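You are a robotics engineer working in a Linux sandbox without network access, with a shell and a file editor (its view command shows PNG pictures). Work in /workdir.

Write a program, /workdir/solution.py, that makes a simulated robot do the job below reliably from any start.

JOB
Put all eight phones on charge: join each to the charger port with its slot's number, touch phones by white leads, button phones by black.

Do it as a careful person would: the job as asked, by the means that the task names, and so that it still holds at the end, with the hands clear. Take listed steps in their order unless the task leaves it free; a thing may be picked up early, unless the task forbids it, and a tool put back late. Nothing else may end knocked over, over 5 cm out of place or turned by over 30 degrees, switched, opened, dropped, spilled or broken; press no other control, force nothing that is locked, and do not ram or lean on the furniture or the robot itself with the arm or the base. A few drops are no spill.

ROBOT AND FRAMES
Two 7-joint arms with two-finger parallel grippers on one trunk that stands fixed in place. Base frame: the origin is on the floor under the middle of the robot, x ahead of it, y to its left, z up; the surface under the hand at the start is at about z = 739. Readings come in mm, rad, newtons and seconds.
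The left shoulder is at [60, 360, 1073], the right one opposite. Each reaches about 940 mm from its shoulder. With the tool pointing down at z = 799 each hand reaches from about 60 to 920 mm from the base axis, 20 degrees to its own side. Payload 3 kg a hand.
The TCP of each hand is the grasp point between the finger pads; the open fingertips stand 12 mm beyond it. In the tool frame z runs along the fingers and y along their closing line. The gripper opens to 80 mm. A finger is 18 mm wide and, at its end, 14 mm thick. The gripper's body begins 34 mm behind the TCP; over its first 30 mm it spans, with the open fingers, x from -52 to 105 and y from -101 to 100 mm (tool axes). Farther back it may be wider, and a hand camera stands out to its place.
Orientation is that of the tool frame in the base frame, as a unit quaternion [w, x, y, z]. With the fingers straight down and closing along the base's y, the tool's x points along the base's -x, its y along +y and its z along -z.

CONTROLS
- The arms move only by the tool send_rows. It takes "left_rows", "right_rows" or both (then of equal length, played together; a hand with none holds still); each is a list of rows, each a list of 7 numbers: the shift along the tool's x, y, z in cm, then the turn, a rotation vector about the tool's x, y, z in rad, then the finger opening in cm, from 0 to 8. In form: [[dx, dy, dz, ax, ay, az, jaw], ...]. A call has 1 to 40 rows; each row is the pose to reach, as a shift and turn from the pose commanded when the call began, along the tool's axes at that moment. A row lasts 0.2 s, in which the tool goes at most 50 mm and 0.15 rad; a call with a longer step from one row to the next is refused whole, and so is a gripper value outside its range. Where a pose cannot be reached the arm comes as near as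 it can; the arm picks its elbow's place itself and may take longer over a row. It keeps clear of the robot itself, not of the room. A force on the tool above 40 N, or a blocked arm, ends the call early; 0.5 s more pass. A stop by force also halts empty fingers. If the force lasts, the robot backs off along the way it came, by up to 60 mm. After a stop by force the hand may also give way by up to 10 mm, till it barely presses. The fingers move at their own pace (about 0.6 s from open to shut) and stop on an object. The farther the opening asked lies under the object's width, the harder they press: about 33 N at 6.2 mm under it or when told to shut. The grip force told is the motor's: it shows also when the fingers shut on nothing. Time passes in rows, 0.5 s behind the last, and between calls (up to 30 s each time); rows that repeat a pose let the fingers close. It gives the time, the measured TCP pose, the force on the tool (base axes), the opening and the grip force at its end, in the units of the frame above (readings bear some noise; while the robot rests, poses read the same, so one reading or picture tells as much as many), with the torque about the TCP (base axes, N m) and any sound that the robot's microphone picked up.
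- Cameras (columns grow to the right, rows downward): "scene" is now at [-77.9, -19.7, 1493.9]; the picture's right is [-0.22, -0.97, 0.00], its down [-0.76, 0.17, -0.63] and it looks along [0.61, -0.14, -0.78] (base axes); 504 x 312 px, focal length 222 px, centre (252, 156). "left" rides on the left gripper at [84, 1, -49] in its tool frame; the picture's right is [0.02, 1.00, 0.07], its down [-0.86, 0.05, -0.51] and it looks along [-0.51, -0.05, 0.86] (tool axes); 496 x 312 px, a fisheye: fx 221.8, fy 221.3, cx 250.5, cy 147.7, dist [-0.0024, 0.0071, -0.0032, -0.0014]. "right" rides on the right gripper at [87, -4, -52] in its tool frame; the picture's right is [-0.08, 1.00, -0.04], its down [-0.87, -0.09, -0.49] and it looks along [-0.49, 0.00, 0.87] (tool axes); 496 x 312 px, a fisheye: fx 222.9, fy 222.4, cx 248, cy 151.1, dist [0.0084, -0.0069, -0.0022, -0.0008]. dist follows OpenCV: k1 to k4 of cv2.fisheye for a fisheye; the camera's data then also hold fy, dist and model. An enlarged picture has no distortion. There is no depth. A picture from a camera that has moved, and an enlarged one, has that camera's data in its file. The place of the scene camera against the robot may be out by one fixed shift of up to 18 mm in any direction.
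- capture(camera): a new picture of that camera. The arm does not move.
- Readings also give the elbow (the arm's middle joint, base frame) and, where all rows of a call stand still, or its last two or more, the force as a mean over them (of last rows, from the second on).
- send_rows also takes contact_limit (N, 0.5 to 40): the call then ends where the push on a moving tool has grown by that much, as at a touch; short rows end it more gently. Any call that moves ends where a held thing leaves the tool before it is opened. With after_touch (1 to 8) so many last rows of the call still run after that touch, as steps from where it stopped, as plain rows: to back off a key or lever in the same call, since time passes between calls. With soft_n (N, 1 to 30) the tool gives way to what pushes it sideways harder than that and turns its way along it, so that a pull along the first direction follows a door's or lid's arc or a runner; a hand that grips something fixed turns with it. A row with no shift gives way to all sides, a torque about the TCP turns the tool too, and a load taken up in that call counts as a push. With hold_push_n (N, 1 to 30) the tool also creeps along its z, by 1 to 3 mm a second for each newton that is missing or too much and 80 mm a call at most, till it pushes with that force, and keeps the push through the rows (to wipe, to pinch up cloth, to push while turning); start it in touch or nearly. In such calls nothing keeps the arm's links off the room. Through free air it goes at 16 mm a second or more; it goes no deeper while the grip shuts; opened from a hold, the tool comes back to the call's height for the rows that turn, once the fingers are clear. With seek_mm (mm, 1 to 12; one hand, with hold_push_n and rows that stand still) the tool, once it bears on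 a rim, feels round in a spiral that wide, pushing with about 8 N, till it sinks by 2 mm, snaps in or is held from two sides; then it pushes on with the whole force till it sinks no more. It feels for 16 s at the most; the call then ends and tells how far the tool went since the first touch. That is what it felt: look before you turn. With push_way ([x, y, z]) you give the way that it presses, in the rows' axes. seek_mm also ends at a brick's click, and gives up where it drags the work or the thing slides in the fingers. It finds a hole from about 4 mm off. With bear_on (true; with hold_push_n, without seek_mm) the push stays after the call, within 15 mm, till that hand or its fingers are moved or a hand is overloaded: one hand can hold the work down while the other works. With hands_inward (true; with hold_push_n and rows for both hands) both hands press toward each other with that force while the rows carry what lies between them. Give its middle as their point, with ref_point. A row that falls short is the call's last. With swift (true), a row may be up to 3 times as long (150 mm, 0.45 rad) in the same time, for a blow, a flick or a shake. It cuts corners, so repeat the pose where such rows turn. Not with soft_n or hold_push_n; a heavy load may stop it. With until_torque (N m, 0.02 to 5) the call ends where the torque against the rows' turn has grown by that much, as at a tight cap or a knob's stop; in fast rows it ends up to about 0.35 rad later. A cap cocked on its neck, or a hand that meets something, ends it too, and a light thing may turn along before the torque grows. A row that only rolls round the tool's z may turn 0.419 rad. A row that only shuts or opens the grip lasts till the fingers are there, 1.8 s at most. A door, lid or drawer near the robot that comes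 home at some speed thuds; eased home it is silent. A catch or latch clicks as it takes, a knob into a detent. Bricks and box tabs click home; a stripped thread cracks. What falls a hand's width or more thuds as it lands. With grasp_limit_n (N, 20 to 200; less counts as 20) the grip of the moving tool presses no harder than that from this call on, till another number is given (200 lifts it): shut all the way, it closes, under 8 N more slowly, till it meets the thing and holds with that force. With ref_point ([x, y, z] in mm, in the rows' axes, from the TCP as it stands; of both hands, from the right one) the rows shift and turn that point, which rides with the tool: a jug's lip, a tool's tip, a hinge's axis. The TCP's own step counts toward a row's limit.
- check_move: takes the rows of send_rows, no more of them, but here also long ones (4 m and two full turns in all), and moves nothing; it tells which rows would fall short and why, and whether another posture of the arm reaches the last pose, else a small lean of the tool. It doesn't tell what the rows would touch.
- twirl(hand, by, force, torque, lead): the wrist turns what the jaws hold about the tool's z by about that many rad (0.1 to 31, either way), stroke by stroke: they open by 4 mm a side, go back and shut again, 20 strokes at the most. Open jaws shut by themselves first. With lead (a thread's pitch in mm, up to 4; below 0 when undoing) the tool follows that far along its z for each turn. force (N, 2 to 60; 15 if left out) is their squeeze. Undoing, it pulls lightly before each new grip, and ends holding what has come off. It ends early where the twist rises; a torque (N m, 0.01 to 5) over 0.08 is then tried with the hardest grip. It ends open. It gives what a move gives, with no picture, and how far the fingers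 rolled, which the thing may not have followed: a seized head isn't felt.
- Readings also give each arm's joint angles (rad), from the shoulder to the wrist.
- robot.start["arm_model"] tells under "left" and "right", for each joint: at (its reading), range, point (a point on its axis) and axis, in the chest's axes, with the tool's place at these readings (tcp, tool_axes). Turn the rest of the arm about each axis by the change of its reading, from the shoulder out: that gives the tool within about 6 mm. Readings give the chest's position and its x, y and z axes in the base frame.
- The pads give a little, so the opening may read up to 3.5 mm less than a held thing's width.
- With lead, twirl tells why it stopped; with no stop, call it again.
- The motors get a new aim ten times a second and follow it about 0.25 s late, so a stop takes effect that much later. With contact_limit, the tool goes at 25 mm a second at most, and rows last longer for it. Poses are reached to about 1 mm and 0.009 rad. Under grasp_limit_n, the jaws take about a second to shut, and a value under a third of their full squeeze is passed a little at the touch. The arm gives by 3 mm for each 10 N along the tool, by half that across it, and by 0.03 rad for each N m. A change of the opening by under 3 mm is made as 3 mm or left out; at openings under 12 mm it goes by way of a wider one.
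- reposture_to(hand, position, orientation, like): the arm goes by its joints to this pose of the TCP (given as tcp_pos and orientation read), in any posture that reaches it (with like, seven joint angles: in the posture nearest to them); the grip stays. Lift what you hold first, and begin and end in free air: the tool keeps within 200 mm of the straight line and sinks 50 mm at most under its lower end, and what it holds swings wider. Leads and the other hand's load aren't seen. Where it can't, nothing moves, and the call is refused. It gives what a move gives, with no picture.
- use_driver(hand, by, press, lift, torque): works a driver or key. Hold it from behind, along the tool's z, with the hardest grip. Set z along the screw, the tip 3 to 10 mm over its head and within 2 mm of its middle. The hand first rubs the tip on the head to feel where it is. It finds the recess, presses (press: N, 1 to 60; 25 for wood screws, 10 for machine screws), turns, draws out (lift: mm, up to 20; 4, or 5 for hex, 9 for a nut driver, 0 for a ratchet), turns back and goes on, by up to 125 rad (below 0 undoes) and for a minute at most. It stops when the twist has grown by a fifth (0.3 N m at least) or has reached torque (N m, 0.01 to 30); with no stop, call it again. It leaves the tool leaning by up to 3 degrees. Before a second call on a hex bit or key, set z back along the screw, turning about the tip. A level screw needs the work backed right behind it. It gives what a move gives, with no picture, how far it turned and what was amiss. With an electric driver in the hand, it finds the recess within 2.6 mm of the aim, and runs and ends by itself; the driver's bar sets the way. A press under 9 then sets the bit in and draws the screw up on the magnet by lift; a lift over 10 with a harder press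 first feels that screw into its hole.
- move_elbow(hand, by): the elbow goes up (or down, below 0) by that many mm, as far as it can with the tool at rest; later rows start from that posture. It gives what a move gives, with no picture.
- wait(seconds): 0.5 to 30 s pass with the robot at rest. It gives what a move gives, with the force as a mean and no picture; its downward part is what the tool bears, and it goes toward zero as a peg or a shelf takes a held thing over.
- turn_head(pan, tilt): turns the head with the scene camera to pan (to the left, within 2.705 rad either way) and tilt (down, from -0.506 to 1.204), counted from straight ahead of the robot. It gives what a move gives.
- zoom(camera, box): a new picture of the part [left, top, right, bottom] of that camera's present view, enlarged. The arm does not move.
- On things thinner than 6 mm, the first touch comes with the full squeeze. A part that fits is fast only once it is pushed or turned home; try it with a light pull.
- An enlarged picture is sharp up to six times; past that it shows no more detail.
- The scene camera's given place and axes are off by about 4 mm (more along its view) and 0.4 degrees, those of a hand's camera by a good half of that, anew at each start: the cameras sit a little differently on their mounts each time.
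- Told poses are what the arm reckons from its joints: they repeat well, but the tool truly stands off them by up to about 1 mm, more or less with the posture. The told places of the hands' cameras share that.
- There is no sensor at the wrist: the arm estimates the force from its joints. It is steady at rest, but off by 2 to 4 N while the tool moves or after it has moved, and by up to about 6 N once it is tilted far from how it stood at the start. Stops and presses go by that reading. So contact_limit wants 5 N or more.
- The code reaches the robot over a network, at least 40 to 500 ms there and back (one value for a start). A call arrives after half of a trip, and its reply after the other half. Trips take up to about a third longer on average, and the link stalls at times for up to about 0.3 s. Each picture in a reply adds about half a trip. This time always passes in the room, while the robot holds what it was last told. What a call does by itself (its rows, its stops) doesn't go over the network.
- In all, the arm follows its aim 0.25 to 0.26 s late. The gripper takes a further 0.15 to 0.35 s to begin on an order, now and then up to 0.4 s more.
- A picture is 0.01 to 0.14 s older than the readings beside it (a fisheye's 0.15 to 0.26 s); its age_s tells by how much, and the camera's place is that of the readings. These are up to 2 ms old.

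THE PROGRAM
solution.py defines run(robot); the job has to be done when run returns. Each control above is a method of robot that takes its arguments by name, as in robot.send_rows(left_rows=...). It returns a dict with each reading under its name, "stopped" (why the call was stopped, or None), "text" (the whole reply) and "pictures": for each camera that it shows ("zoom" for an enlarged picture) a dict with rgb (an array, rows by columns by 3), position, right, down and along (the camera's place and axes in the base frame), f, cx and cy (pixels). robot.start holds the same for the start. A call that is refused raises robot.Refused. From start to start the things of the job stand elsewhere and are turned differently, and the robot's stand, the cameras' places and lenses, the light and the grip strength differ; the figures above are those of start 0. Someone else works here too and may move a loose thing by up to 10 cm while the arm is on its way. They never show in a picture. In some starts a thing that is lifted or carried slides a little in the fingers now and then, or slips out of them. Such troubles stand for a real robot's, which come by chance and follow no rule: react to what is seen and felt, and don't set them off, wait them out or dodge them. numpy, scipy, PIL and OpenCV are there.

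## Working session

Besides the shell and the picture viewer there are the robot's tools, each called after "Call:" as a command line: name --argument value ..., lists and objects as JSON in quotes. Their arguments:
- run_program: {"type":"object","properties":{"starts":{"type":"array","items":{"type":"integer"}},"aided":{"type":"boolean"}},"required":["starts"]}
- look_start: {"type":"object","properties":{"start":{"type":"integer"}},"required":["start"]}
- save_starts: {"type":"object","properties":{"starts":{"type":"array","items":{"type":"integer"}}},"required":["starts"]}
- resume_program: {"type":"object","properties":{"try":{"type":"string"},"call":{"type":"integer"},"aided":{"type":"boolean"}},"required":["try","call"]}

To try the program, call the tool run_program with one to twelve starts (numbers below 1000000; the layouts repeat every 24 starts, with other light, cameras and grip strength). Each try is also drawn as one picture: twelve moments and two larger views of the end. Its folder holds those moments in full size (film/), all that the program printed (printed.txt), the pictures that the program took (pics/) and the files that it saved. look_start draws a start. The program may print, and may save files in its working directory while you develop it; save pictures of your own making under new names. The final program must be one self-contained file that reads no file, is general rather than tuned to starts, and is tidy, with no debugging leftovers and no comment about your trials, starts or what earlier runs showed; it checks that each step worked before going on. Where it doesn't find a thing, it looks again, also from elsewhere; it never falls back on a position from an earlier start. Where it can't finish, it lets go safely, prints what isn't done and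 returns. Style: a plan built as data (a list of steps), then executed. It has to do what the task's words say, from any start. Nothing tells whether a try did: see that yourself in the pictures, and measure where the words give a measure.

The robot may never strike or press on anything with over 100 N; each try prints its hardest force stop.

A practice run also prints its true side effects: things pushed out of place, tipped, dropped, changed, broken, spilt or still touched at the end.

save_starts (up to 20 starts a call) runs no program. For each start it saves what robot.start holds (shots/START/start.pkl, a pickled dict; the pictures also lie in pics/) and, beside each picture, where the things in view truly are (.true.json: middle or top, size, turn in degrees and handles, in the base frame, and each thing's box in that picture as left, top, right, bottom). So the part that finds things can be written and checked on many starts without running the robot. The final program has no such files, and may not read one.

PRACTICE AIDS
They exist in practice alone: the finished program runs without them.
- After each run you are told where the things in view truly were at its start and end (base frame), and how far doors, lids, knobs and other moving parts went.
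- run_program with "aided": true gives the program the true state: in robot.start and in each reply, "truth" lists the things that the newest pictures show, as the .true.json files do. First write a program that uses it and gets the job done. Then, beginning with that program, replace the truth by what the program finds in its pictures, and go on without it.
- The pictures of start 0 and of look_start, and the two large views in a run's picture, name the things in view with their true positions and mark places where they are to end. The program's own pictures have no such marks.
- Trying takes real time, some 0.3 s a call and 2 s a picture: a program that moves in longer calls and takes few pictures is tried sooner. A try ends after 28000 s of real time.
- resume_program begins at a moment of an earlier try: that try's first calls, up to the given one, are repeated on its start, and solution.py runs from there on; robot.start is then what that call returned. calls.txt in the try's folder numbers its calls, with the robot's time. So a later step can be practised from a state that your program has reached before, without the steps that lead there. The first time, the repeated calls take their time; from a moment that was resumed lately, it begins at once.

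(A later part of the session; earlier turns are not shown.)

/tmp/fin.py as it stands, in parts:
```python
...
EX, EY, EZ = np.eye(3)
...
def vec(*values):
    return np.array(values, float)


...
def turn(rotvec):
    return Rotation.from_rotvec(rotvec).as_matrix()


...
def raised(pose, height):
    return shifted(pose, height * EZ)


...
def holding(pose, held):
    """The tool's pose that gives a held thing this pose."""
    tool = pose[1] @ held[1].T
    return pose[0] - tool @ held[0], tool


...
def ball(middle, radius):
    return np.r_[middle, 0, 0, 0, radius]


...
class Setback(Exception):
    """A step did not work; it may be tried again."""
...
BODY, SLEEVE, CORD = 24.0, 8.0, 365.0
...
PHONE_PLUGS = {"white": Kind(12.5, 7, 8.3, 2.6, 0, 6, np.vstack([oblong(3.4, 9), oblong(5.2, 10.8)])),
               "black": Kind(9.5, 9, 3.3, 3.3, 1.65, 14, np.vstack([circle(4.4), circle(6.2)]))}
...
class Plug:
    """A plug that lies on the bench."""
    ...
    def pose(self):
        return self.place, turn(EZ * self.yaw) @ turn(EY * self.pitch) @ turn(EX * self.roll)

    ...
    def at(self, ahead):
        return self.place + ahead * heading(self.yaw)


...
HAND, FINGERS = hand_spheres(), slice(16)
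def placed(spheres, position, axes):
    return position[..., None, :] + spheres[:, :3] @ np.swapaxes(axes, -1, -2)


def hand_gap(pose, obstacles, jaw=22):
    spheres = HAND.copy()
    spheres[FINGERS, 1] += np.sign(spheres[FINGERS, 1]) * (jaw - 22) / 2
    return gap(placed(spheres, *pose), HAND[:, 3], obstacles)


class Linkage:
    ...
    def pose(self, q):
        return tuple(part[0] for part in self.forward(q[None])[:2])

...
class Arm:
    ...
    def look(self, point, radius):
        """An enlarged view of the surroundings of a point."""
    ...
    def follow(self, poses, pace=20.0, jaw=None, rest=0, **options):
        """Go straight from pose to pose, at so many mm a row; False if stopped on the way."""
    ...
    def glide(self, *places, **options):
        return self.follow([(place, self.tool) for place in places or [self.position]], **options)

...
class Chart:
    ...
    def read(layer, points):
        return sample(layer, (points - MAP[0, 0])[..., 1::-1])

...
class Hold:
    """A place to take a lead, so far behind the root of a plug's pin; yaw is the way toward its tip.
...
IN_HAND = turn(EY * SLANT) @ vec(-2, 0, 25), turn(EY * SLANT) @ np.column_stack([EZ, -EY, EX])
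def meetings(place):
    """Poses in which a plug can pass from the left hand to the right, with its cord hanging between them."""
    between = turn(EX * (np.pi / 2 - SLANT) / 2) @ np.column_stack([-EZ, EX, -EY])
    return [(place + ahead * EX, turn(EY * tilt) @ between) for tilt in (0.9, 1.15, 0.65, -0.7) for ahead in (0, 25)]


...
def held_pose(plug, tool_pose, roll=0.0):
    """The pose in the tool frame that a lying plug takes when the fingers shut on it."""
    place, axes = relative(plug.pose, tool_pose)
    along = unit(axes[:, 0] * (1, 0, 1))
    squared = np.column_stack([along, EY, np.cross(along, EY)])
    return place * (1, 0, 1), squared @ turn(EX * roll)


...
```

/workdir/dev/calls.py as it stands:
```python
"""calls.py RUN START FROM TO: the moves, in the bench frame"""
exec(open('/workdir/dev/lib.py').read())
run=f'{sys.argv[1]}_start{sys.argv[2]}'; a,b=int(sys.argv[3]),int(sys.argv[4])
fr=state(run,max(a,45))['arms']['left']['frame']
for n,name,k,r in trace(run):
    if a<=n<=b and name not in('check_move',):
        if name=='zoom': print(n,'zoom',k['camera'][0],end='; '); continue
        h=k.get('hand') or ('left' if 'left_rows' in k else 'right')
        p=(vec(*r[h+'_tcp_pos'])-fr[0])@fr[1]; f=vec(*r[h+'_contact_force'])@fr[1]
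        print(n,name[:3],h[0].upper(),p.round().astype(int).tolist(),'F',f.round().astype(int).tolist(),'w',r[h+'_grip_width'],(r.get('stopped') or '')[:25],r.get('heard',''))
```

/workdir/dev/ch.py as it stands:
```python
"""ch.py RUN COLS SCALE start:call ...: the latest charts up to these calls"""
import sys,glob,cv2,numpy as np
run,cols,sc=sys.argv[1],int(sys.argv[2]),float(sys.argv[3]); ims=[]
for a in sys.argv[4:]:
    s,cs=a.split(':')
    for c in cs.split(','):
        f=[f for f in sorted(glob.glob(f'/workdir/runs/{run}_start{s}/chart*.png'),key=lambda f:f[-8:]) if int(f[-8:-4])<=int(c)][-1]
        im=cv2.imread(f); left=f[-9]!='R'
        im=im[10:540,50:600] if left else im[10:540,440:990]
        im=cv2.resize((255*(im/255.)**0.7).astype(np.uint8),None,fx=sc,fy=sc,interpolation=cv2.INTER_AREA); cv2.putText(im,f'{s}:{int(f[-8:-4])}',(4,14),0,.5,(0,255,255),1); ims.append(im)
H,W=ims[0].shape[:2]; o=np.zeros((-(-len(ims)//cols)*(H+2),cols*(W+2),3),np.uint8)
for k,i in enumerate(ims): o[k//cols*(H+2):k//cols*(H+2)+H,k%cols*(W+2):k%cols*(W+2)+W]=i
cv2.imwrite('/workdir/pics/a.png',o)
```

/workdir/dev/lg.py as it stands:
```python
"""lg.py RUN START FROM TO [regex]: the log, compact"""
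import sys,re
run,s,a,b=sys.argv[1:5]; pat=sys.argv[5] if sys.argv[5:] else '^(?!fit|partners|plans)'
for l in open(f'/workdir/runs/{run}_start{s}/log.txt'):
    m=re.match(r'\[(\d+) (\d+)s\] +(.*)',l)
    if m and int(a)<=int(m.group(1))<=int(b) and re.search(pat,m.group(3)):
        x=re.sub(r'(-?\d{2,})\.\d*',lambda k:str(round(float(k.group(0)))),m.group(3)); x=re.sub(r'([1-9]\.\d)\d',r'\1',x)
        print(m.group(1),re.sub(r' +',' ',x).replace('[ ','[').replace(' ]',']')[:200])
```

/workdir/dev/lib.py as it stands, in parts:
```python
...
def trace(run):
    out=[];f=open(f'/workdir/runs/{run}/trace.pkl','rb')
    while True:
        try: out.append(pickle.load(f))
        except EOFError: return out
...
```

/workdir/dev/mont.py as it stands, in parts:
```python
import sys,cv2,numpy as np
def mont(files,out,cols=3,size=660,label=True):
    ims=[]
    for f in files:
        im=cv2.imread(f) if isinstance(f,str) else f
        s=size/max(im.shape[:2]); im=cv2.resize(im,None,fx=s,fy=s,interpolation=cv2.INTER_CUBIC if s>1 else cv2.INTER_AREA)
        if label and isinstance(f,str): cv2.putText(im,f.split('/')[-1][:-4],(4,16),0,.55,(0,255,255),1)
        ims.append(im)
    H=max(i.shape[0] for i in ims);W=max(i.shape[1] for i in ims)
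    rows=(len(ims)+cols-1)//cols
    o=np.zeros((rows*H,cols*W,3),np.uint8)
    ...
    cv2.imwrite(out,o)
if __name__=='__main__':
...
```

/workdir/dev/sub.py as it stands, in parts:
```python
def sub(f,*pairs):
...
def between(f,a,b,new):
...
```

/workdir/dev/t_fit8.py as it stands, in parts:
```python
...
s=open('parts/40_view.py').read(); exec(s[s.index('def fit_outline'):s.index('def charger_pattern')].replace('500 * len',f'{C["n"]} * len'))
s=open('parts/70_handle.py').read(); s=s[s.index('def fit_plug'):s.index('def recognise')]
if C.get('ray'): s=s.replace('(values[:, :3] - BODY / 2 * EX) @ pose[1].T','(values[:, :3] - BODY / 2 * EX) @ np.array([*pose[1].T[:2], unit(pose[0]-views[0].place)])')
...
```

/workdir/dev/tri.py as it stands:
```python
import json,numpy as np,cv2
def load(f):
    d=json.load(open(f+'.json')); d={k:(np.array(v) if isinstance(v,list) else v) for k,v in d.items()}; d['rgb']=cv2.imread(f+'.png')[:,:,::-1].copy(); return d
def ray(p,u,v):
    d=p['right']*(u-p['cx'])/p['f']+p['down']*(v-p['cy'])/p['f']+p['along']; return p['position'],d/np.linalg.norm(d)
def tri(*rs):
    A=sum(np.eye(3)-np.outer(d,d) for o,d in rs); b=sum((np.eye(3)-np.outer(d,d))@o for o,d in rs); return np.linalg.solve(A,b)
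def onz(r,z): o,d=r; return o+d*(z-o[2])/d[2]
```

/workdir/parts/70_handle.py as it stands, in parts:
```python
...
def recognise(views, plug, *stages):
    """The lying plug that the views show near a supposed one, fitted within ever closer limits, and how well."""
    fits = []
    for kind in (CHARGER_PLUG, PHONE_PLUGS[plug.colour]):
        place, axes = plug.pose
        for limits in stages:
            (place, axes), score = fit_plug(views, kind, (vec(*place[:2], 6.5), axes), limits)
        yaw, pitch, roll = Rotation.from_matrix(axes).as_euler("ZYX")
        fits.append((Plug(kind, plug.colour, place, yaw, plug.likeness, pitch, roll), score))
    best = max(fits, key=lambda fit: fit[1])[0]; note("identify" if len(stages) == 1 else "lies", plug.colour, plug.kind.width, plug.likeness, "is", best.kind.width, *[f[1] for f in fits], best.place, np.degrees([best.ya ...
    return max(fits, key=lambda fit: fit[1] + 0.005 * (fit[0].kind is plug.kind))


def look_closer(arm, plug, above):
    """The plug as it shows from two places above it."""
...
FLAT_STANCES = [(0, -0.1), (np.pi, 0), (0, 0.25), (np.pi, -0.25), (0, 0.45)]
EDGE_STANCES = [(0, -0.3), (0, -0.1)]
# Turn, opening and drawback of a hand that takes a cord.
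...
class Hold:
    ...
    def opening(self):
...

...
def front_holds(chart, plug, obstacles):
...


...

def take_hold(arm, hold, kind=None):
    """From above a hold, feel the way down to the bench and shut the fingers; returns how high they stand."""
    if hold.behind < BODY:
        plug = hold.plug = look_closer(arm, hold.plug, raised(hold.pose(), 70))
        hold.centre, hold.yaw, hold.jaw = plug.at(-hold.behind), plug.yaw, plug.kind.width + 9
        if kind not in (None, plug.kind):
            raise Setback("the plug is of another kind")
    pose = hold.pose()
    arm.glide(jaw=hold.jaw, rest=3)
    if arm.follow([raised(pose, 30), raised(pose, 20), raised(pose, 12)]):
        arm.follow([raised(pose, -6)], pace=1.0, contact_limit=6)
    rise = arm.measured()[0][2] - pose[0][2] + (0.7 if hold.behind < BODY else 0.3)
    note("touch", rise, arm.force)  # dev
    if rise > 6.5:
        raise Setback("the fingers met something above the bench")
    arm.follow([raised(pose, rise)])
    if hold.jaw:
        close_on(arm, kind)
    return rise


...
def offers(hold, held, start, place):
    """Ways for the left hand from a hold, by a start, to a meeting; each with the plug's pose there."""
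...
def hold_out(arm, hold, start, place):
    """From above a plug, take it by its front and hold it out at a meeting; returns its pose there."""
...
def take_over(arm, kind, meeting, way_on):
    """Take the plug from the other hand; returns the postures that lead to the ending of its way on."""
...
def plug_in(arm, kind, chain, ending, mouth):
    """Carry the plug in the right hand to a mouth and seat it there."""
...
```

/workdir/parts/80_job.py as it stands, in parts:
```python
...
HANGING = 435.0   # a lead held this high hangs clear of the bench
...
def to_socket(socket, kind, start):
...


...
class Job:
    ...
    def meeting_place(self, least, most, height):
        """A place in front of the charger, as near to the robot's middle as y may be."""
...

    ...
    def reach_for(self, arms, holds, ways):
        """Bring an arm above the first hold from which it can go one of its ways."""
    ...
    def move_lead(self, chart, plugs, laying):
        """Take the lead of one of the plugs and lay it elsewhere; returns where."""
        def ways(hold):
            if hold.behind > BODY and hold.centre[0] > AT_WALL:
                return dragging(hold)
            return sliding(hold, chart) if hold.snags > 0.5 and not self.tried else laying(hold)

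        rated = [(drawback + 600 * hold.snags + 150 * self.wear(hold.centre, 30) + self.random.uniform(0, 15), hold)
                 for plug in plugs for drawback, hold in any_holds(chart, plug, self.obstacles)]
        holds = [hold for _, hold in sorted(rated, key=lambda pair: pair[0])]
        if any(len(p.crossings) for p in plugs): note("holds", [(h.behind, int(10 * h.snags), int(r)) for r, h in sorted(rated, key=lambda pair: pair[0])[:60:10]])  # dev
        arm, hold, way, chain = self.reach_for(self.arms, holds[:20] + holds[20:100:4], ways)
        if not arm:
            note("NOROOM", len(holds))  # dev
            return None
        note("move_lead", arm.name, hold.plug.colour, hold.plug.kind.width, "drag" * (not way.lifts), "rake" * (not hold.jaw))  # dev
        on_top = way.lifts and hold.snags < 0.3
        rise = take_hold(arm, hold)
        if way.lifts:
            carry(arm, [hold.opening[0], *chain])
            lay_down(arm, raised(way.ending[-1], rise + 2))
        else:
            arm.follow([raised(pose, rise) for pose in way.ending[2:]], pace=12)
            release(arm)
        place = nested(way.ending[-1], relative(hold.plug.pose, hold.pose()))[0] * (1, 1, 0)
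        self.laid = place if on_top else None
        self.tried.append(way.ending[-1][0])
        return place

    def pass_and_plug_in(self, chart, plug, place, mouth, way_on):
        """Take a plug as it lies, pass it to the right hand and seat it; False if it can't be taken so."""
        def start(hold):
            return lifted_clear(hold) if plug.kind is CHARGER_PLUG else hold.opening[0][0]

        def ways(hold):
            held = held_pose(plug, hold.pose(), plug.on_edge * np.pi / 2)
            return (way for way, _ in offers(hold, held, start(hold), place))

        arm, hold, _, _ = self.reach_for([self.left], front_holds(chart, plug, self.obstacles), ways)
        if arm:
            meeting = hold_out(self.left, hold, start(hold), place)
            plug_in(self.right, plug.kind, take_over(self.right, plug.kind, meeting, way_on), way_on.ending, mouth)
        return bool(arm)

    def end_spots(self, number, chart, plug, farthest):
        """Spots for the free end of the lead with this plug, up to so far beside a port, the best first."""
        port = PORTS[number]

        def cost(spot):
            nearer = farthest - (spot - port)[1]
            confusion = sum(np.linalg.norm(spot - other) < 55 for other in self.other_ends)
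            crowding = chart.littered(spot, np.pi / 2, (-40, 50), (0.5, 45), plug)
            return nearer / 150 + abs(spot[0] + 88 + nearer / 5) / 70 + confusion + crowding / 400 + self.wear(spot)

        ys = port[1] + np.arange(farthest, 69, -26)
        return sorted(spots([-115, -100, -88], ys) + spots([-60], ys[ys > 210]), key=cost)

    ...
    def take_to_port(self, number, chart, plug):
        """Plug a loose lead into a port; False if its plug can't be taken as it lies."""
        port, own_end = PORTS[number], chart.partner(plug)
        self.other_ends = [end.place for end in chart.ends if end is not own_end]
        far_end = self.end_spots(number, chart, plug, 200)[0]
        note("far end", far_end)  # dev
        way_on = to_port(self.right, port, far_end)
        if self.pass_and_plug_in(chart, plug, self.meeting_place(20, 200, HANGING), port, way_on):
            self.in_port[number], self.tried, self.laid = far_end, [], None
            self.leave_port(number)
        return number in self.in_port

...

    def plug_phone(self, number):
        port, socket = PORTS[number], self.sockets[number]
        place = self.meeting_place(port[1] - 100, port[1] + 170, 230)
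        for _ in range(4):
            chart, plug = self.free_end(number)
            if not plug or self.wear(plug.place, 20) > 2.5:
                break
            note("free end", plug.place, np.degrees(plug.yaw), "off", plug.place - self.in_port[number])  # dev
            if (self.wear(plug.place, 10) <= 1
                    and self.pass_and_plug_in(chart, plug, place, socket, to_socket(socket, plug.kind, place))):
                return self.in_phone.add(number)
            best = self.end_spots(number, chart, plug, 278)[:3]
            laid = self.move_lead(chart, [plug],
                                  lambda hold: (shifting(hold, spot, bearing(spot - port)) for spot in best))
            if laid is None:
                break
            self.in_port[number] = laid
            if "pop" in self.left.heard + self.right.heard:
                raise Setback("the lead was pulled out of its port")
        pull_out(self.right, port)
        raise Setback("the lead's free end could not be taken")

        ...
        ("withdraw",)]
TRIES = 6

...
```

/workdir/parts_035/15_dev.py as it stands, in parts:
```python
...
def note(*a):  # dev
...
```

```bash
cd /workdir && cat > dev/fs.py <<'EOF'
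"""fs.py RUN: force stops"""
exec(open('/workdir/dev/lib.py').read())
for d in sorted(glob.glob(f'/workdir/runs/{sys.argv[1]}_start*')):
    r=d.split('/')[-1]
    for c,n,k,rep in trace(r):
        s=rep.get('stopped')
        if s and 'as was asked' not in s and 'left the tool' not in s: print(r[9:],c,n,{a:b for a,b in k.items() if 'rows' not in a and a not in('like','orientation')},s[:150])
EOF
python dev/fs.py 044; python dev/fs.py 035
```

```text
72 420 send_rows {'contact_limit': 6} stopped in row 15 (right hand): the force on the tool passed its limit at 84 N (the readings are from after the stop); the commanded pose is now the m
74 326 send_rows {'contact_limit': 6} stopped in row 15 (left hand): the force on the tool passed its limit at 40 N (the readings are from after the stop); the commanded pose is now the me
78 1344 send_rows {'contact_limit': 6} stopped in row 14 (left hand): the force on the tool passed its limit at 40 N (the readings are from after the stop); the commanded pose is now the me
80 1221 send_rows {'contact_limit': 6} stopped in row 15 (left hand): the force on the tool passed its limit at 45 N (the readings are from after the stop); the commanded pose is now the me
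81 629 send_rows {'contact_limit': 6} stopped in row 15 (right hand): the force on the tool passed its limit at 40 N (the readings are from after the stop); the commanded pose is now the m
83 1533 send_rows {'contact_limit': 6} stopped in row 15 (left hand): the force on the tool passed its limit at 40 N (the readings are from after the stop); the commanded pose is now the me
50 1307 send_rows {'contact_limit': 6} stopped in row 14 (left hand): the force on the tool passed its limit at 40 N (the readings are from after the stop); the commanded pose is now the me
50 1551 send_rows {'contact_limit': 6} stopped in row 14 (left hand): the force on the tool passed its limit at 40 N (the readings are from after the stop); the commanded pose is now the me
63 1145 send_rows {'contact_limit': 6} stopped in row 15 (left hand): the force on the tool passed its limit at 49 N (the readings are from after the stop); the commanded pose is now the me
63 1599 send_rows {'contact_limit': 6} stopped in row 15 (left hand): the force on the tool passed its limit at 40 N (the readings are from after the stop); the commanded pose is now the me
68 1871 send_rows {'contact_limit': 6} stopped in row 13 (left hand): the force on the tool passed its limit at 40 N (the readings are from after the stop); the commanded pose is now the me
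```

```bash
cd /workdir && python dev/lg.py 044 75 1560 1790 'SEATED|plugs|free end|reach|lies|NOSE|closed|ROLL|STOP|HEARD|FORCE|SETB|touch|front|move_lead|PUT|AHEAD|far end' | cut -c1-170
```

```text
1581 SEATED 16 (0, 0) 8.6 19 [0.25 -0.06 -8.6]
1603 plugs [(12, -79, 282, 117, 10, 0.98)]
1603 free end [-79 282 6.8] 117 off [8.9 -23 6.8]
1603 front 12 [-79 282 6.8] 117 [(0, 66), (0, 66), (0, 93), (0, 40), (0, 78)]
1605 reach left white 12 [-80 283 6.8] 117 hold -2.0 0 -0.10 to [-99 111 247]
1610 lies white 12 0.98 is 12 0.42 0.58 [-80 283 6.2] [118 5.3 3.4]
1610 lies white 12 0.98 is 12 0.35 0.56 [-80 282 6.1] [119 7.1 52]
1613 touch 0.47 [-1.2 -2.5 1.3]
1615 closed left 12 12 33 [-1.1 -2.4 1.2]
1620 STOPPED reposture_to stopped (left hand): the held thing left the tool; the commanded pose is now the measured one
1620 HEARD reposture_to thud
1620 SETBACK the hand was stopped with the lead
1632 plugs [(12, -143, 16, -143, -3, 0.8)]
1632 free end [-143 16 3.5] -143 off [-55 -289 3.5]
1632 front 12 [-143 16 3.5] -143 [(0, 47), (0, 39), (0, 34), (0, 15), (0, 21)]
1634 reach left white 12 [-144 15 3.5] -143 hold -2.0 0 -0.10 to [-98 113 248]
1639 lies white 12 0.80 is 12 0.35 0.55 [-144 15 4.9] [-137 25 0.95]
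1639 lies white 12 0.80 is 12 0.38 0.56 [-143 16 4.6] [-136 29 1.5]
1642 touch 0.77 [-1.3 -0.39 0.2]
1644 closed left 12 12 33 [-1.0 -0.57 -0.2]
1649 FORCE [6.4 3.8 -6.2]
1650 FORCE [8.1 5.5 -9.4]
1652 STOPPED reposture_to stopped (left hand): the held thing left the tool; the commanded pose is now the measured one
1652 HEARD reposture_to thud
1652 SETBACK the hand was stopped with the lead
1664 plugs [(12, -152, 0, -174, 84, 0.88)]
1664 free end [-152 0.16 5.7] -174 off [-64 -305 5.7]
1664 front 12 [-152 0.16 5.7] -174 [(5, 101), (4, 86)]
1666 reach left white 12 [-153 0.05 5.7] -174 hold -1.0 0 -0.30 to [-183 50 276]
1671 lies white 12 0.88 is 12 0.32 0.47 [-153 0.02 7.1] [-177 -1.3 85]
1671 lies white 12 0.88 is 12 0.34 0.36 [-154 -0.75 3.7] [-171 23 87]
1674 touch 0.78 [-1.5 -1.6 1.9]
1676 closed left 12 7.1 33 [-1.0 -1.9 0.8]
1677 ROLLED 90
1683 STOPPED reposture_to stopped (left hand): the held thing left the tool; the commanded pose is now the measured one
1683 SETBACK the hand was stopped with the lead
1695 plugs [(12, -149, 6, 161, 25, 0.89)]
1695 free end [-149 5.5 6.6] 161 off [-61 -299 6.6]
1695 front 12 [-149 5.5 6.6] 161 [(15, 78), (15, 32), (18, 58), (18, 9), (20, 39)]
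1699 reach right white 12 [-104 -1.3 6.6] -147 hold 48 0.00 0 to [-72 312 12]
1699 move_lead right white 12 
1702 touch 0.81 [0.37 -1.0 1.1]
1704 closed right None 1.9 33 [-0.01 -1.3 1.3]
1725 plugs [(12, -90, 330, 79, -75, 0.87)]
1725 free end [-90 330 4.8] 79 off [-35 -25 4.8]
1725 front 12 [-90 330 4.8] 79 [(0, 4), (0, 25)]
1727 reach left white 12 [-90 330 4.8] 79 hold -1.0 0 -0.30 to [-183 50 277]
1732 lies white 12 0.87 is 12 0.38 0.41 [-88 328 5.6] [76 3.8 -97]
1732 lies white 12 0.87 is 12 0.37 0.47 [-89 327 8.2] [84 28 -74]
1732 NOSEDOWN
1735 touch 0.68 [-0.39 -3.2 3.2]
1737 closed left 12 7.1 33 [-0.09 -3.2 2.5]
1738 ROLLED 90
1738 SETBACK the hands can't meet
1738 PUT DOWN left 7.1 [-55 354 0.]
1758 plugs [(12, -54, 346, 78, -84, 0.86)]
1758 free end [-54 346 4.0] 78 off [1.5 -8.3 4.0]
1758 front 12 [-54 346 4.0] 78 [(0, 2), (0, 21)]
1760 reach left white 12 [-53 348 4.0] 78 hold -2.0 0 -0.10 to [-175 44 286]
1765 lies white 12 0.86 is 12 0.39 0.53 [-53 345 5.4] [80 18 -96]
1765 lies white 12 0.86 is 12 0.35 0.53 [-53 345 9.3] [81 22 -78]
1768 touch 0.57 [-0.59 -1.7 0.9]
1770 closed left 12 7.1 33 [-0.89 -1.6 -0.1]
1771 ROLLED 90
1771 SETBACK the hands can't meet
1771 PUT DOWN left 7.1 [-55 354 0.]
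```

```bash
cd /workdir && python dev/calls.py 044 72 413 424 | cut -c1-150; python dev/lg.py 044 72 405 425 'reach|touch|closed|lies' | cut -c1-150; cat > /tmp/a.py <<'EOF'
exec(open('/workdir/dev/lib.py').read())
import collections
rows=[]
for d in sorted(glob.glob(f'/workdir/runs/044_start*')+glob.glob(f'/workdir/runs/035_start*')):
    r=d.split('/')[-1]; tr=trace(r)
    for i,(c,n,k,rep) in enumerate(tr):
        if k.get('contact_limit')==6:
            h='left' if 'left_rows' in k else 'right'; s=rep['stopped'] or ''
            a=tr[i-1][3]; T=Rotation.from_quat(np.roll(rep[h+'_orientation'],-1)).as_matrix()
            m=re.search(r'row (\d+)',s)
            rows.append((r,c,h,'passed' in s,int(m[1]) if m else 0,rep['clock']-a['clock'],a[h+'_tcp_pos'][2]-rep[h+'_tcp_pos'][2],T[2,0],rep[h+'_grip_width']))
            if 'passed' in s: print(r,c,h,rows[-1][4],np.array(rows[-1][5:]),a[h+'_contact_force'],rep[h+'_contact_force'],np.round(rep[h+'_joint angles'],1))
            if c==420 and r.endswith('72'): print(s); print(rep['text'][-400:])
print(len(rows)); A=np.array([x[4:] for x in rows],float); print(np.percentile(A,[5,50,95],axis=0))
print([t[3]['stopped'] for t in tr if t[2].get('contact_limit')==6][0])
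EOF
python /tmp/a.py
```

```text
414 sen R [-117, -113, 85] F [0, 0, 1] w 69.5  
415 zoom r; 416 sen R [-130, -172, 85] F [0, 2, 1] w 69.5  
417 zoom r; 418 sen R [-130, -172, 85] F [0, 2, 1] w 25.2  
419 sen R [-129, -171, 27] F [1, 1, 1] w 25.2  
420 sen R [-130, -171, 15] F [0, 2, 0] w 25.2 stopped in row 15 (right  
421 sen R [-130, -171, 15] F [1, 0, 0] w 25.2  
422 sen R [-130, -172, 16] F [0, -1, 0] w 15.2  
423 sen R [-129, -171, 114] F [0, -1, 0] w 15.2  
424 rep R [-129, -172, 115] F [0, 0, 0] w 15.2  
412 reach right black 16 [-130 -170 5.7] 103 hold 11 3.1 -0.45 to [-85 197 15]
417 lies black 16 0.97 is 16 0.40 0.23 [-133 -158 4.6] [101 -1.0 2.6]
417 lies black 16 0.97 is 9.5 0.26 0.35 [-131 -154 5.4] [102 37 -93]
420 touch 1.4 [-0.19 2.3 0.5]
422 closed right None 15 27 [0.48 -0.65 0.]
035_start50 1307 left 14 [ 3.5  11.9  -0.29 21.8 ] [-0.9, -0.2, 1.9] [0.2, 0.0, 0.6] [ 0.1  0.4  0.2  2.7  2.3  0.2 -3. ]
035_start50 1551 left 14 [ 3.5 11.1 -0.1 21.1] [0.2, -1.0, 1.8] [-0.5, 0.2, 2.3] [-1.4 -0.7  2.2  2.8  1.9  0.6 -1.6]
035_start63 1145 left 15 [ 3.5 11.3 -0.1 21.7] [1.0, 0.9, 0.5] [-0.4, 0.5, 1.5] [-1.  -0.8  2.1  2.8  1.9  0.7 -1.7]
035_start63 1599 left 15 [ 3.6 11.8 -0.1 21.4] [1.5, 1.5, 1.2] [2.4, 0.8, 0.4] [-0.9 -0.9  2.   2.9  1.9  0.9 -1.7]
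035_start68 1871 left 13 [ 3.3  11.4  -0.29 21.5 ] [0.9, 0.7, -0.5] [0.6, -1.1, -0.8] [-1.3 -0.6  2.2  2.8  2.1  0.7 -2.3]
044_start72 420 right 15 [ 3.5  11.3  -0.44 25.2 ] [0.7, 0.7, 1.1] [0.1, 2.4, 0.5] [-1.2  0.4  1.   3.   0.7  0.1 -2.7]
stopped in row 15 (right hand): the force on the tool passed its limit at 84 N (the readings are from after the stop); the commanded pose is now the measured one
nts allow a turn about the tool's z of: [5.061, -1.745]
chest position: [0.3, -0.2, 1072.9]
chest axes: [[1.0, 0.0, -0.0002], [0.0, 1.0, 0.0002], [0.0002, -0.0002, 1.0]]
head pan, tilt: [-0.319, 0.913]
stops so far: 1, the hardest at 84 N
stopped in row 15 (right hand): the force on the tool passed its limit at 84 N (the readings are from after the stop); the commanded pose is now the measured one
044_start74 326 left 15 [ 3.5 12.4 -0.1 18.4] [0.4, 0.7, 1.0] [1.0, -1.0, -0.1] [-1.2 -0.8  2.2  2.6  1.6  0.6 -1.6]
044_start78 1344 left 14 [ 3.3  12.   -0.29 21.8 ] [-3.5, 0.1, 3.0] [-2.9, -0.1, 1.7] [-1.6 -0.6  2.3  2.6  1.9  0.6 -2.3]
044_start80 1221 left 15 [ 3.6 12.2 -0.1 22. ] [2.2, 0.0, 0.8] [2.3, 0.2, -0.1] [-1.3 -0.8  2.1  2.7  1.8  0.7 -1.7]
044_start81 629 right 15 [ 3.6 12.1  0.  24.5] [1.1, 1.2, -0.5] [0.4, 1.1, -0.5] [ 0.2  0.4 -0.   2.7 -0.2  0.  -0.9]
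044_start83 1533 left 15 [ 3.9  11.6  -0.29 21.8 ] [-0.1, 0.2, 2.6] [-1.9, 1.2, 3.5] [-1.2  1.   1.   2.6 -1.8  0.6  0.3]
570
[[14.    3.4  10.7  -0.3  16.95]
 [15.    3.7  11.8  -0.1  24.5 ]
 [17.    4.1  12.8   0.   25.4 ]]
stopped in row 15 (left hand): the force on the tool changed by as much as was asked; the commanded pose now lies on the row's line, as far along as the tool got
```

```bash
cd /workdir && python dev/calls.py 044 75 1615 1621 | cut -c1-100;python dev/calls.py 044 75 1644 1652 | cut -c1-100; python dev/calls.py 044 75 1677 1683 | cut -c1-100; python dev/ch.py 044 3 0.95 75:1603,1632,1664,1695,1725,1758; grep -h "] touch" runs/044_start*/log.txt | awk '{print $4}' | sort -n | sed -n '1,3p;$p'
```

```text
1615 sen L [-81, 285, 13] F [-1, -2, 1] w 11.5  
1616 sen L [-81, 285, 113] F [2, -4, -1] w 11.5  
1617 rep L [-80, 284, 113] F [0, -2, 1] w 11.2  
1618 rep L [-93, 203, 152] F [-1, -1, 1] w 11.2  
1619 rep L [-106, 122, 190] F [1, 0, -2] w 11.5  
1620 rep L [-117, 51, 224] F [-1, -2, 1] w 0.0 stopped (left hand): the  thud
1621 sen L [-117, 51, 224] F [-1, -2, 1] w 0.0  
1644 sen L [-145, 14, 14] F [-1, -1, 0] w 11.5  
1645 sen L [-146, 14, 112] F [2, 0, -2] w 11.5  
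1646 rep L [-145, 14, 113] F [1, -1, 1] w 11.5  
1647 rep L [-140, 19, 131] F [2, 0, -1] w 11.5  
1648 rep L [-136, 24, 150] F [3, 1, -3] w 11.8  
1649 rep L [-131, 29, 169] F [6, 4, -6] w 11.8  
1650 rep L [-125, 35, 187] F [8, 6, -9] w 12.1  
1651 rep L [-123, 37, 208] F [6, 3, -5] w 11.8  
1652 rep L [-121, 38, 228] F [0, -2, 1] w 0.0 stopped (left hand): the  thud
1677 sen L [-156, 1, 113] F [-2, -2, 1] w 7.1  
1678 rep L [-154, 0, 114] F [-1, -1, 1] w 7.1  
1679 rep L [-143, 13, 153] F [-1, -1, 0] w 7.1  
1680 rep L [-131, 28, 189] F [1, 1, -4] w 7.1  
1681 rep L [-119, 41, 228] F [2, 1, -5] w 7.1  
1682 rep L [-121, 42, 230] F [3, 1, -4] w 7.1  
1683 rep L [-123, 24, 285] F [-3, -4, 1] w 0.0 stopped (left hand): the  
-0.72
-0.58
-0.49
4.20
```

View /workdir/pics/a.png

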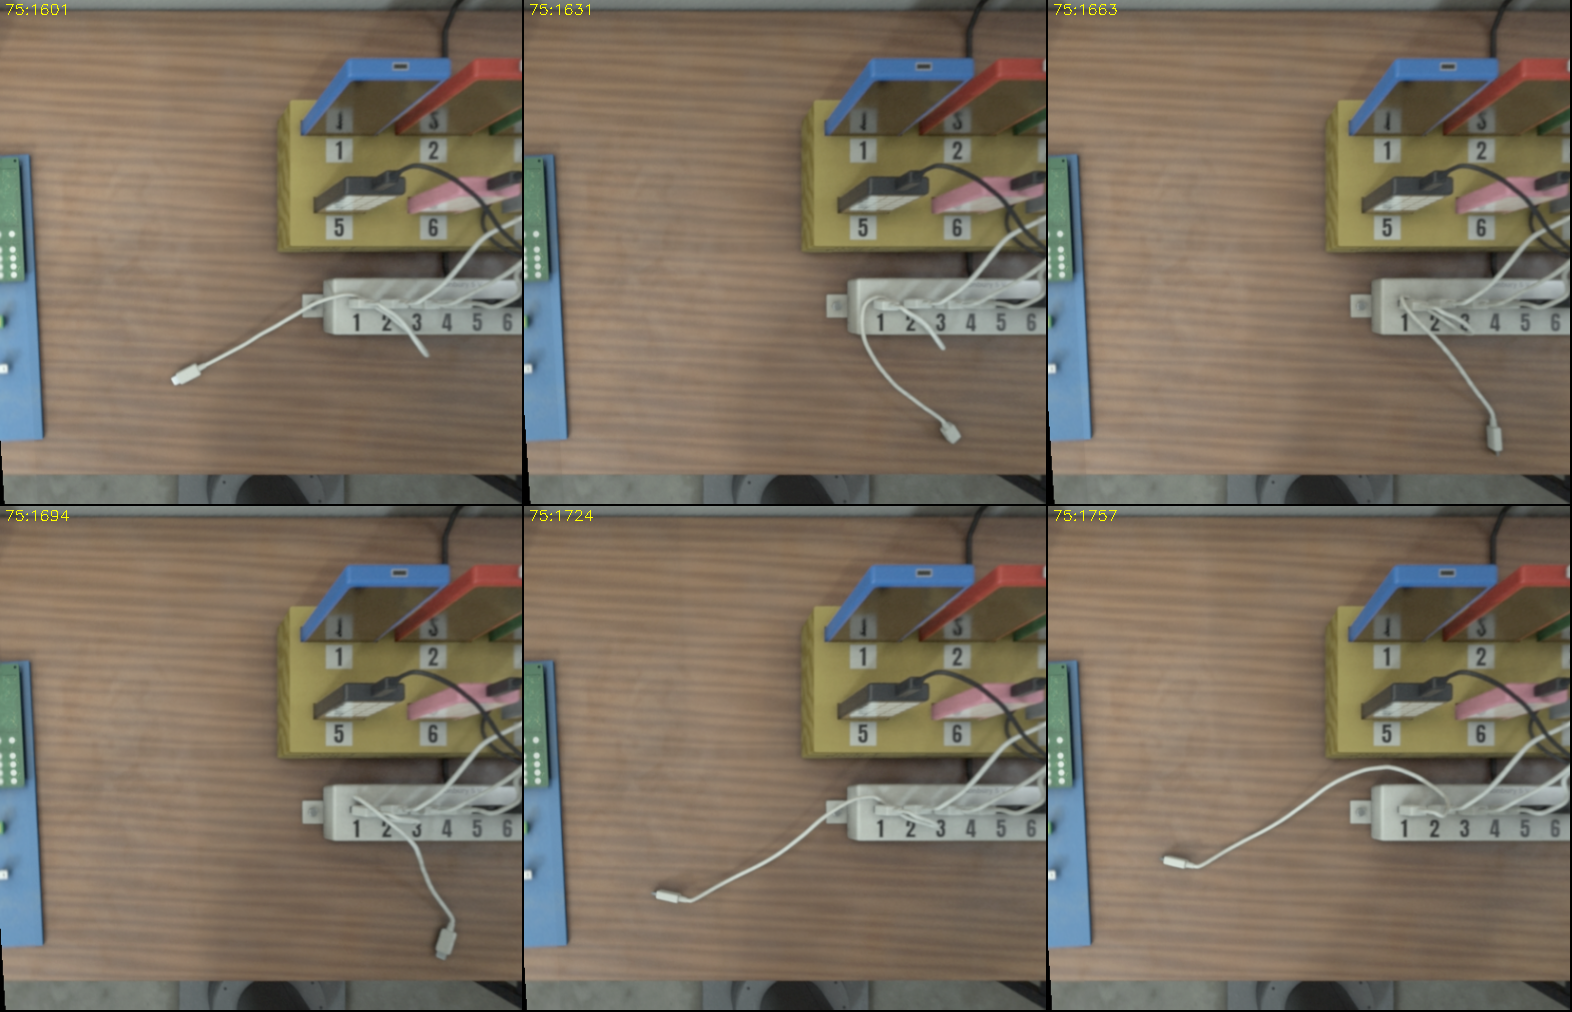

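```bash
cd /workdir && cat > /tmp/a.py <<'EOF'
exec(open('/workdir/dev/lib.py').read())
def gapof(kind,col,skew,lift,pitch,roll):
    plug=Plug(kind,col,vec(0,0,6.2 if roll>1 else 4.5),0,1,pitch,roll)
    hold=Hold(plug,5*abs(lift)-2.5,plug.at(2.5-5*abs(lift)),0,skew,lift,20)
    held=held_pose(plug,raised(hold.pose(),1),roll); meeting=meetings(vec(0,0,0))[0]
    sides=[holding((meeting[0],meeting[1]@turn(EX*r)),held) for r in np.radians(range(0,360,90 if kind.pin_round else 180))]
    offer=max(sides,key=lambda pose:pose[1][:,2]@(meeting[1][:,2]-0.5*EZ))
    taker=[ball(*s) for s in zip(placed(HAND,*holding(meeting,IN_HAND)),HAND[:,3])]
    return hand_gap(offer,taker[16:])
for roll in (np.pi/2,0,0.45,-0.45,0.95,-0.95):
  print('roll',roll)
  for skew,lift in [(0,-0.6),(0,-0.45),(0,-0.3),(0,-0.1),(0,0.1),(0,0.25),(0,0.45),(np.pi,0),(np.pi,-0.25),(np.pi,0.3)][:10 if roll in(np.pi/2,0) else 4]:
    print(f'  {skew:.1f} {lift:5.2f}',[int(gapof(PHONE_PLUGS['white'],'white',skew,lift,np.radians(p),roll)) for p in (-10,0,10,15,20,25,30,40)])
EOF
python /tmp/a.py; grep -h " lies " runs/044_start*/log.txt | awk 'NR%2==1' | sed 's/.*is \([0-9.]*\) .*\[\(.*\)\]/\1 \2/' | awk '$3>15{print $1,int($3),int($4)}' | sort | tr '\n' ';'; grep -c NOSEDOWN runs/044_start*/log.txt | cut -d: -f2 | tr '\n' ' '
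```

```text
roll 1.5707963267948966
  0.0 -0.60 [36, 35, 26, 20, 16, 13, 10, -1]
  0.0 -0.45 [36, 29, 18, 15, 13, 7, 1, -3]
  0.0 -0.30 [31, 20, 14, 10, 4, -1, -2, -15]
  0.0 -0.10 [20, 14, 4, -2, -2, -10, -17, -26]
  0.0  0.10 [13, 2, -3, -12, -19, -25, -26, -31]
  0.0  0.25 [5, -1, -17, -23, -25, -30, -31, -22]
  0.0  0.45 [-2, -18, -25, -30, -30, -24, -25, -41]
  3.1  0.00 [-7, -4, 0, -2, -11, -19, -24, -31]
  3.1 -0.25 [-3, 0, -17, -23, -25, -30, -31, -22]
  3.1  0.30 [-3, -12, -4, -4, -2, 0, -1, -15]
roll 0
  0.0 -0.60 [53, 51, 49, 48, 47, 46, 46, 44]
  0.0 -0.45 [52, 50, 49, 48, 47, 47, 46, 45]
  0.0 -0.30 [51, 50, 49, 48, 47, 47, 47, 35]
  0.0 -0.10 [50, 49, 48, 48, 48, 41, 34, 22]
  0.0  0.10 [49, 49, 46, 40, 33, 27, 21, 9]
  0.0  0.25 [50, 49, 35, 29, 23, 18, 12, 0]
  0.0  0.45 [48, 34, 22, 17, 10, 3, 0, 0]
  3.1  0.00 [49, 40, 23, 15, 7, 1, -4, -16]
  3.1 -0.25 [34, 18, 3, -2, -11, -16, -13, -16]
  3.1  0.30 [51, 50, 49, 46, 37, 29, 21, 6]
roll 0.45
  0.0 -0.60 [46, 44, 42, 41, 40, 40, 39, 35]
  0.0 -0.45 [45, 44, 42, 41, 41, 40, 38, 29]
  0.0 -0.30 [44, 43, 42, 42, 40, 36, 32, 22]
  0.0 -0.10 [44, 43, 40, 36, 32, 28, 22, 9]
roll -0.45
  0.0 -0.60 [46, 44, 42, 41, 40, 40, 39, 35]
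  0.0 -0.45 [45, 44, 42, 41, 41, 40, 38, 29]
  0.0 -0.30 [44, 43, 42, 42, 40, 36, 32, 22]
  0.0 -0.10 [44, 43, 40, 36, 32, 28, 22, 9]
roll 0.95
  0.0 -0.60 [40, 38, 37, 36, 33, 29, 23, 10]
  0.0 -0.45 [40, 38, 37, 32, 27, 20, 14, 0]
  0.0 -0.30 [40, 39, 30, 24, 17, 10, 4, -8]
  0.0 -0.10 [40, 29, 17, 10, 4, -2, -7, -1]
roll -0.95
  0.0 -0.60 [40, 38, 37, 36, 33, 29, 23, 10]
  0.0 -0.45 [40, 38, 37, 32, 27, 20, 14, 0]
  0.0 -0.30 [40, 39, 30, 24, 17, 10, 4, -8]
  0.0 -0.10 [40, 29, 17, 10, 4, -2, -7, -1]
12.50 15 11;12.50 16 15;12.50 17 12;12.50 18 -96;12.50 22 -1;12.50 25 0;16 15 -7;16 15 1;16 15 1;16 15 2;16 15 3;16 15 7;16 16 2;16 16 9;16 17 -12;16 18 2;16 18 8;16 19 -4;16 19 0;16 19 9;16 21 10;16 21 4;9.50 15 -15;9.50 15 -79;9.50 17 104;9.50 17 16;9.50 21 -43;9.50 22 16;0 0 0 2 0 0 0 0 1 0 0 0 
```

```bash
cd /workdir && cp -r parts parts_044 && python - <<'EOF'
exec(open('dev/sub.py').read())
sub('70_handle.py',
'fits.append((Plug(kind, plug.colour, place, yaw, plug.likeness, pitch, roll), score))','fits.append((replace(plug, kind=kind, place=place, yaw=yaw, pitch=pitch, roll=roll), score))',
'EDGE_STANCES = [(0, -0.3), (0, -0.1)]','EDGE_STANCES = [(0, -0.3), (0, -0.1), (0, -0.47)]',
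'''def take_hold(arm, hold, kind=None):
    """From above a hold, feel the way down to the bench and shut the fingers; returns how high they stand."""
    if hold.behind < BODY:
        plug = hold.plug = look_closer(arm, hold.plug, raised(hold.pose(), 70))
        hold.centre, hold.yaw, hold.jaw = plug.at(-hold.behind), plug.yaw, plug.kind.width + 9
        if kind not in (None, plug.kind):
            raise Setback("the plug is of another kind")
    pose = hold.pose()
    arm.glide(jaw=hold.jaw, rest=3)
    if arm.follow([raised(pose, 30), raised(pose, 20), raised(pose, 12)]):
        arm.follow([raised(pose, -6)], pace=1.0, contact_limit=6)
''','''def take_aim(arm, hold):
    """From above a hold on a plug, set the hold by a closer look."""
    plug = hold.plug = look_closer(arm, hold.plug, raised(hold.pose(), 70))
    hold.centre, hold.yaw, hold.jaw = plug.at(-hold.behind), plug.yaw, plug.kind.width + 9


def take_hold(arm, hold, kind=None):
    """From above a hold, feel the way down to the bench and shut the fingers; returns how high they stand."""
    pose = hold.pose()
    arm.glide(jaw=hold.jaw, rest=3)
    if (arm.follow([raised(pose, 30), raised(pose, 20), raised(pose, 12)])
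            and arm.follow([raised(pose, 4)], pace=1.0, contact_limit=6)):
        arm.follow([raised(pose, -4.3)], pace=0.35, contact_limit=6)
''')
sub('80_job.py',
'''        on_top = way.lifts and hold.snags < 0.3
        rise = take_hold(arm, hold)
''','''        if hold.behind < BODY:
            take_aim(arm, hold)
        rise = take_hold(arm, hold)
''',
'self.laid = place if on_top else None','self.laid = place if way.lifts and hold.snags < 0.3 else None',
'TRIES = 6','TRIES = 9')
between('80_job.py','    def pass_and_plug_in','    def end_spots','''    def pass_and_plug_in(self, chart, plug, start, place, mouth, way_on):
        """Take a plug as it lies, pass it to the right hand and seat it; False if it can't be taken so.

        start tells for a hold where the left hand goes first, on its way to the meeting place.
        """
        def ways(hold):
            held = held_pose(hold.plug, hold.pose(), hold.plug.on_edge * np.pi / 2)
            return (way for way, _ in offers(hold, held, start(hold), place))

        for _ in range(2):
            arm, hold, _, _ = self.reach_for([self.left], front_holds(chart, plug, self.obstacles), ways)
            if not arm:
                break
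            take_aim(arm, hold)
            if hold.plug.kind is not plug.kind:
                raise Setback("the plug is of another kind")
            plug = hold.plug
            if any(ways(hold)):
                meeting = hold_out(arm, hold, start(hold), place)
                plug_in(self.right, plug.kind, take_over(self.right, plug.kind, meeting, way_on), way_on.ending, mouth)
                return True
            note("REAIM")  # dev
        return False

''')
sub('80_job.py','if self.pass_and_plug_in(chart, plug, self.meeting_place(20, 200, HANGING), port, way_on):','if self.pass_and_plug_in(chart, plug, lifted_clear, self.meeting_place(20, 200, HANGING), port, way_on):',
'''    def plug_phone(self, number):
        port, socket''','''    def plug_phone(self, number):
        def start(hold):
            """After a failed try the lead is first drawn up high, in case its cord is caught round its plug."""
            return port + (-30, 110, 290) if tried_before else hold.opening[0][0]

        tried_before = bool(self.tried)
        port, socket''',
'''                    and self.pass_and_plug_in(chart, plug, place, socket, to_socket(socket, plug.kind, place))):''','''                    and self.pass_and_plug_in(chart, plug, start, place, socket, to_socket(socket, plug.kind, place))):''')
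EOF
python dev/lg.py 044 72 1605 1632 'lies|closed|offered|SETB|REFUSED' | cut -c1-150; python dev/lg.py 044 76 910 935 'lies|closed|offered|SETB' | cut -c1-130;  python dev/lg.py 044 80 1650 1682 'lies|closed|offered|SETB' | cut -c1-130; python dev/lg.py 044 73 1230 1365 'lies|closed|offered|SETB|probe|push|rock|fit 12[5-9]|PRESS|HEARD|plugs|PUT' | cut -c1-130;  python dev/lg.py 044 73 1945 1972 'lies|closed|offered|SETB|reach' | cut -c1-130
```

```text
1609 lies white 12 0.98 is 12 0.41 0.47 [-76 292 2.6] [112 9.2 -98]
1609 lies white 12 0.98 is 12 0.37 0.39 [-77 294 6.2] [117 20 -76]
1614 closed left 12 7.2 27 [-0.35 -1.2 -1.5]
1621 offered [-120 170 230] 7.2 [-0.37 -0.85 1.6 2.6 0.94 0.12 -0.08]
1623 REFUSED reposture_to it found no way there; nothing moved
1628 closed right 12 13 27 [-0.86 -0.41 1.4]
1630 SETBACK the fingers do not hold what they should
912 lies white 12 0.98 is 12 0.42 0.50 [-94 227 1.2] [128 2.5 -40]
912 lies white 12 0.98 is 12 0.35 0.38 [-93 226 2.7] [128 30 1.5]
917 closed left 12 12 31 [-0.67 -0.45 -0.6]
926 offered [-120 120 230] 12 [0.08 0.85 0.35 1.8 1.2 2.0 -1.7]
932 closed right 12 13 31 [3.5 -1.5 1.4]
934 SETBACK the fingers do not hold what they should
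1659 lies white 16 0.98 is 16 0.62 0.36 [-79 214 5.0] [72 11 14]
1659 lies white 16 0.98 is 16 0.62 0.36 [-79 214 5.0] [72 11 14]
1664 closed left 16 16 24 [2.1 0.09 0.6]
1674 offered [-120 20 435] 16 [0.11 -0.38 0.37 2.4 1.3 1.4 -1.0]
1679 closed right 16 16 24 [-2.2 -2.0 0.9]
1681 SETBACK the fingers do not hold what they should
1234 offered [-120 215 230] 11 [0.15 0.04 0.58 2.5 1.8 1.1 -1.6]
1240 closed right 12 12 41 [0.39 1.3 -2.]
1259 fit 1258 12 0.86 [1.7 0.53 0.] [0. 0. -0.25]
1259 fit 1258 12 0.76 [-0.06 -0.14 1.] [-0. 2.0 0.58]
1262 fit 1261 12 0.85 [0.57 -0.26 0.] [0. 0. 0.05]
1262 fit 1261 12 0.74 [-0.17 -0.07 1.5] [-0. -7.5 0.56]
1268 probe (0, 0) 1.8 [-0.78 1.9 9.2] [-0.29 -0.51 -1.8]
1269 push 2.7 [-0.43 1.2 16] 12
1270 push 2.9 [-0.56 0.74 19] 12
1271 rock [0. 1. 0.] 3.4 [0.05 2.5 18]
1272 rock [-0. -1. -0.] 3.5 [2.3 0.86 18]
1273 rock [1. 0. 0.] 3.6 [2.3 0.76 17]
1274 rock [-1. -0. -0.] 3.7 [1.0 1.3 16]
1275 rock [0. 0. 0.] 4.0 [0.85 2.4 16]
1276 push 4.1 [1.0 2.9 22] 12
1277 push 4.2 [1.3 3.3 29] 12
1280 fit 1279 12 0.49 [-0.41 -0.25 0.] [0. 0. -0.14]
1280 fit 1279 12 0.61 [-0.08 0.05 -1.2] [0. 2.4 -0.26]
1280 PRESS HOME 3.6
1284 push -10 [0.22 0.39 4.3] 7.1
1285 push -8.9 [-0.06 0.7 8.8] 7.2
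1286 push -5.3 [-1.1 0.97 3.9] 7.1
1287 push -3.2 [-1.9 0.22 10] 7.1
1288 push 1.0 [-0.27 0.42 2.] 7.1
1289 push 3.3 [-0.16 0.71 1.3] 7.0
1290 push 6.5 [0.44 0.67 1.7] 7.0
1291 push 8.7 [0.59 1.4 1.6] 7.0
1297 SETBACK the plug does not go in
1305 plugs []
1311 plugs []
1323 plugs [(16, 35, -216, 90, -2, 0.97), (16, 179, -219, 93, 17, 0.97), (12, 77, -216, 90, -3, 0.99), (12, 221, -216, 91, -51, 0.
1328 closed right None 3.8 40 [-0.86 2.3 -1.4]
1329 HEARD send_rows pop
1330 SETBACK the lead's free end could not be taken
1330 PUT DOWN right 3.8 [-85 120 0.]
1353 plugs [(16, -75, 146, 82, -67, 0.92)]
1361 closed left None 0.00 30 [0.89 -1.8 -1.]
1361 SETBACK the fingers do not hold what they should
1965 reach right white 12 [-120 53 6.6] -37 hold 80 3.8 0 to [-73 308 12]
1970 closed right None 0.00 32 [-0.06 -1. 4.]
1970 SETBACK the fingers do not hold what they should
```

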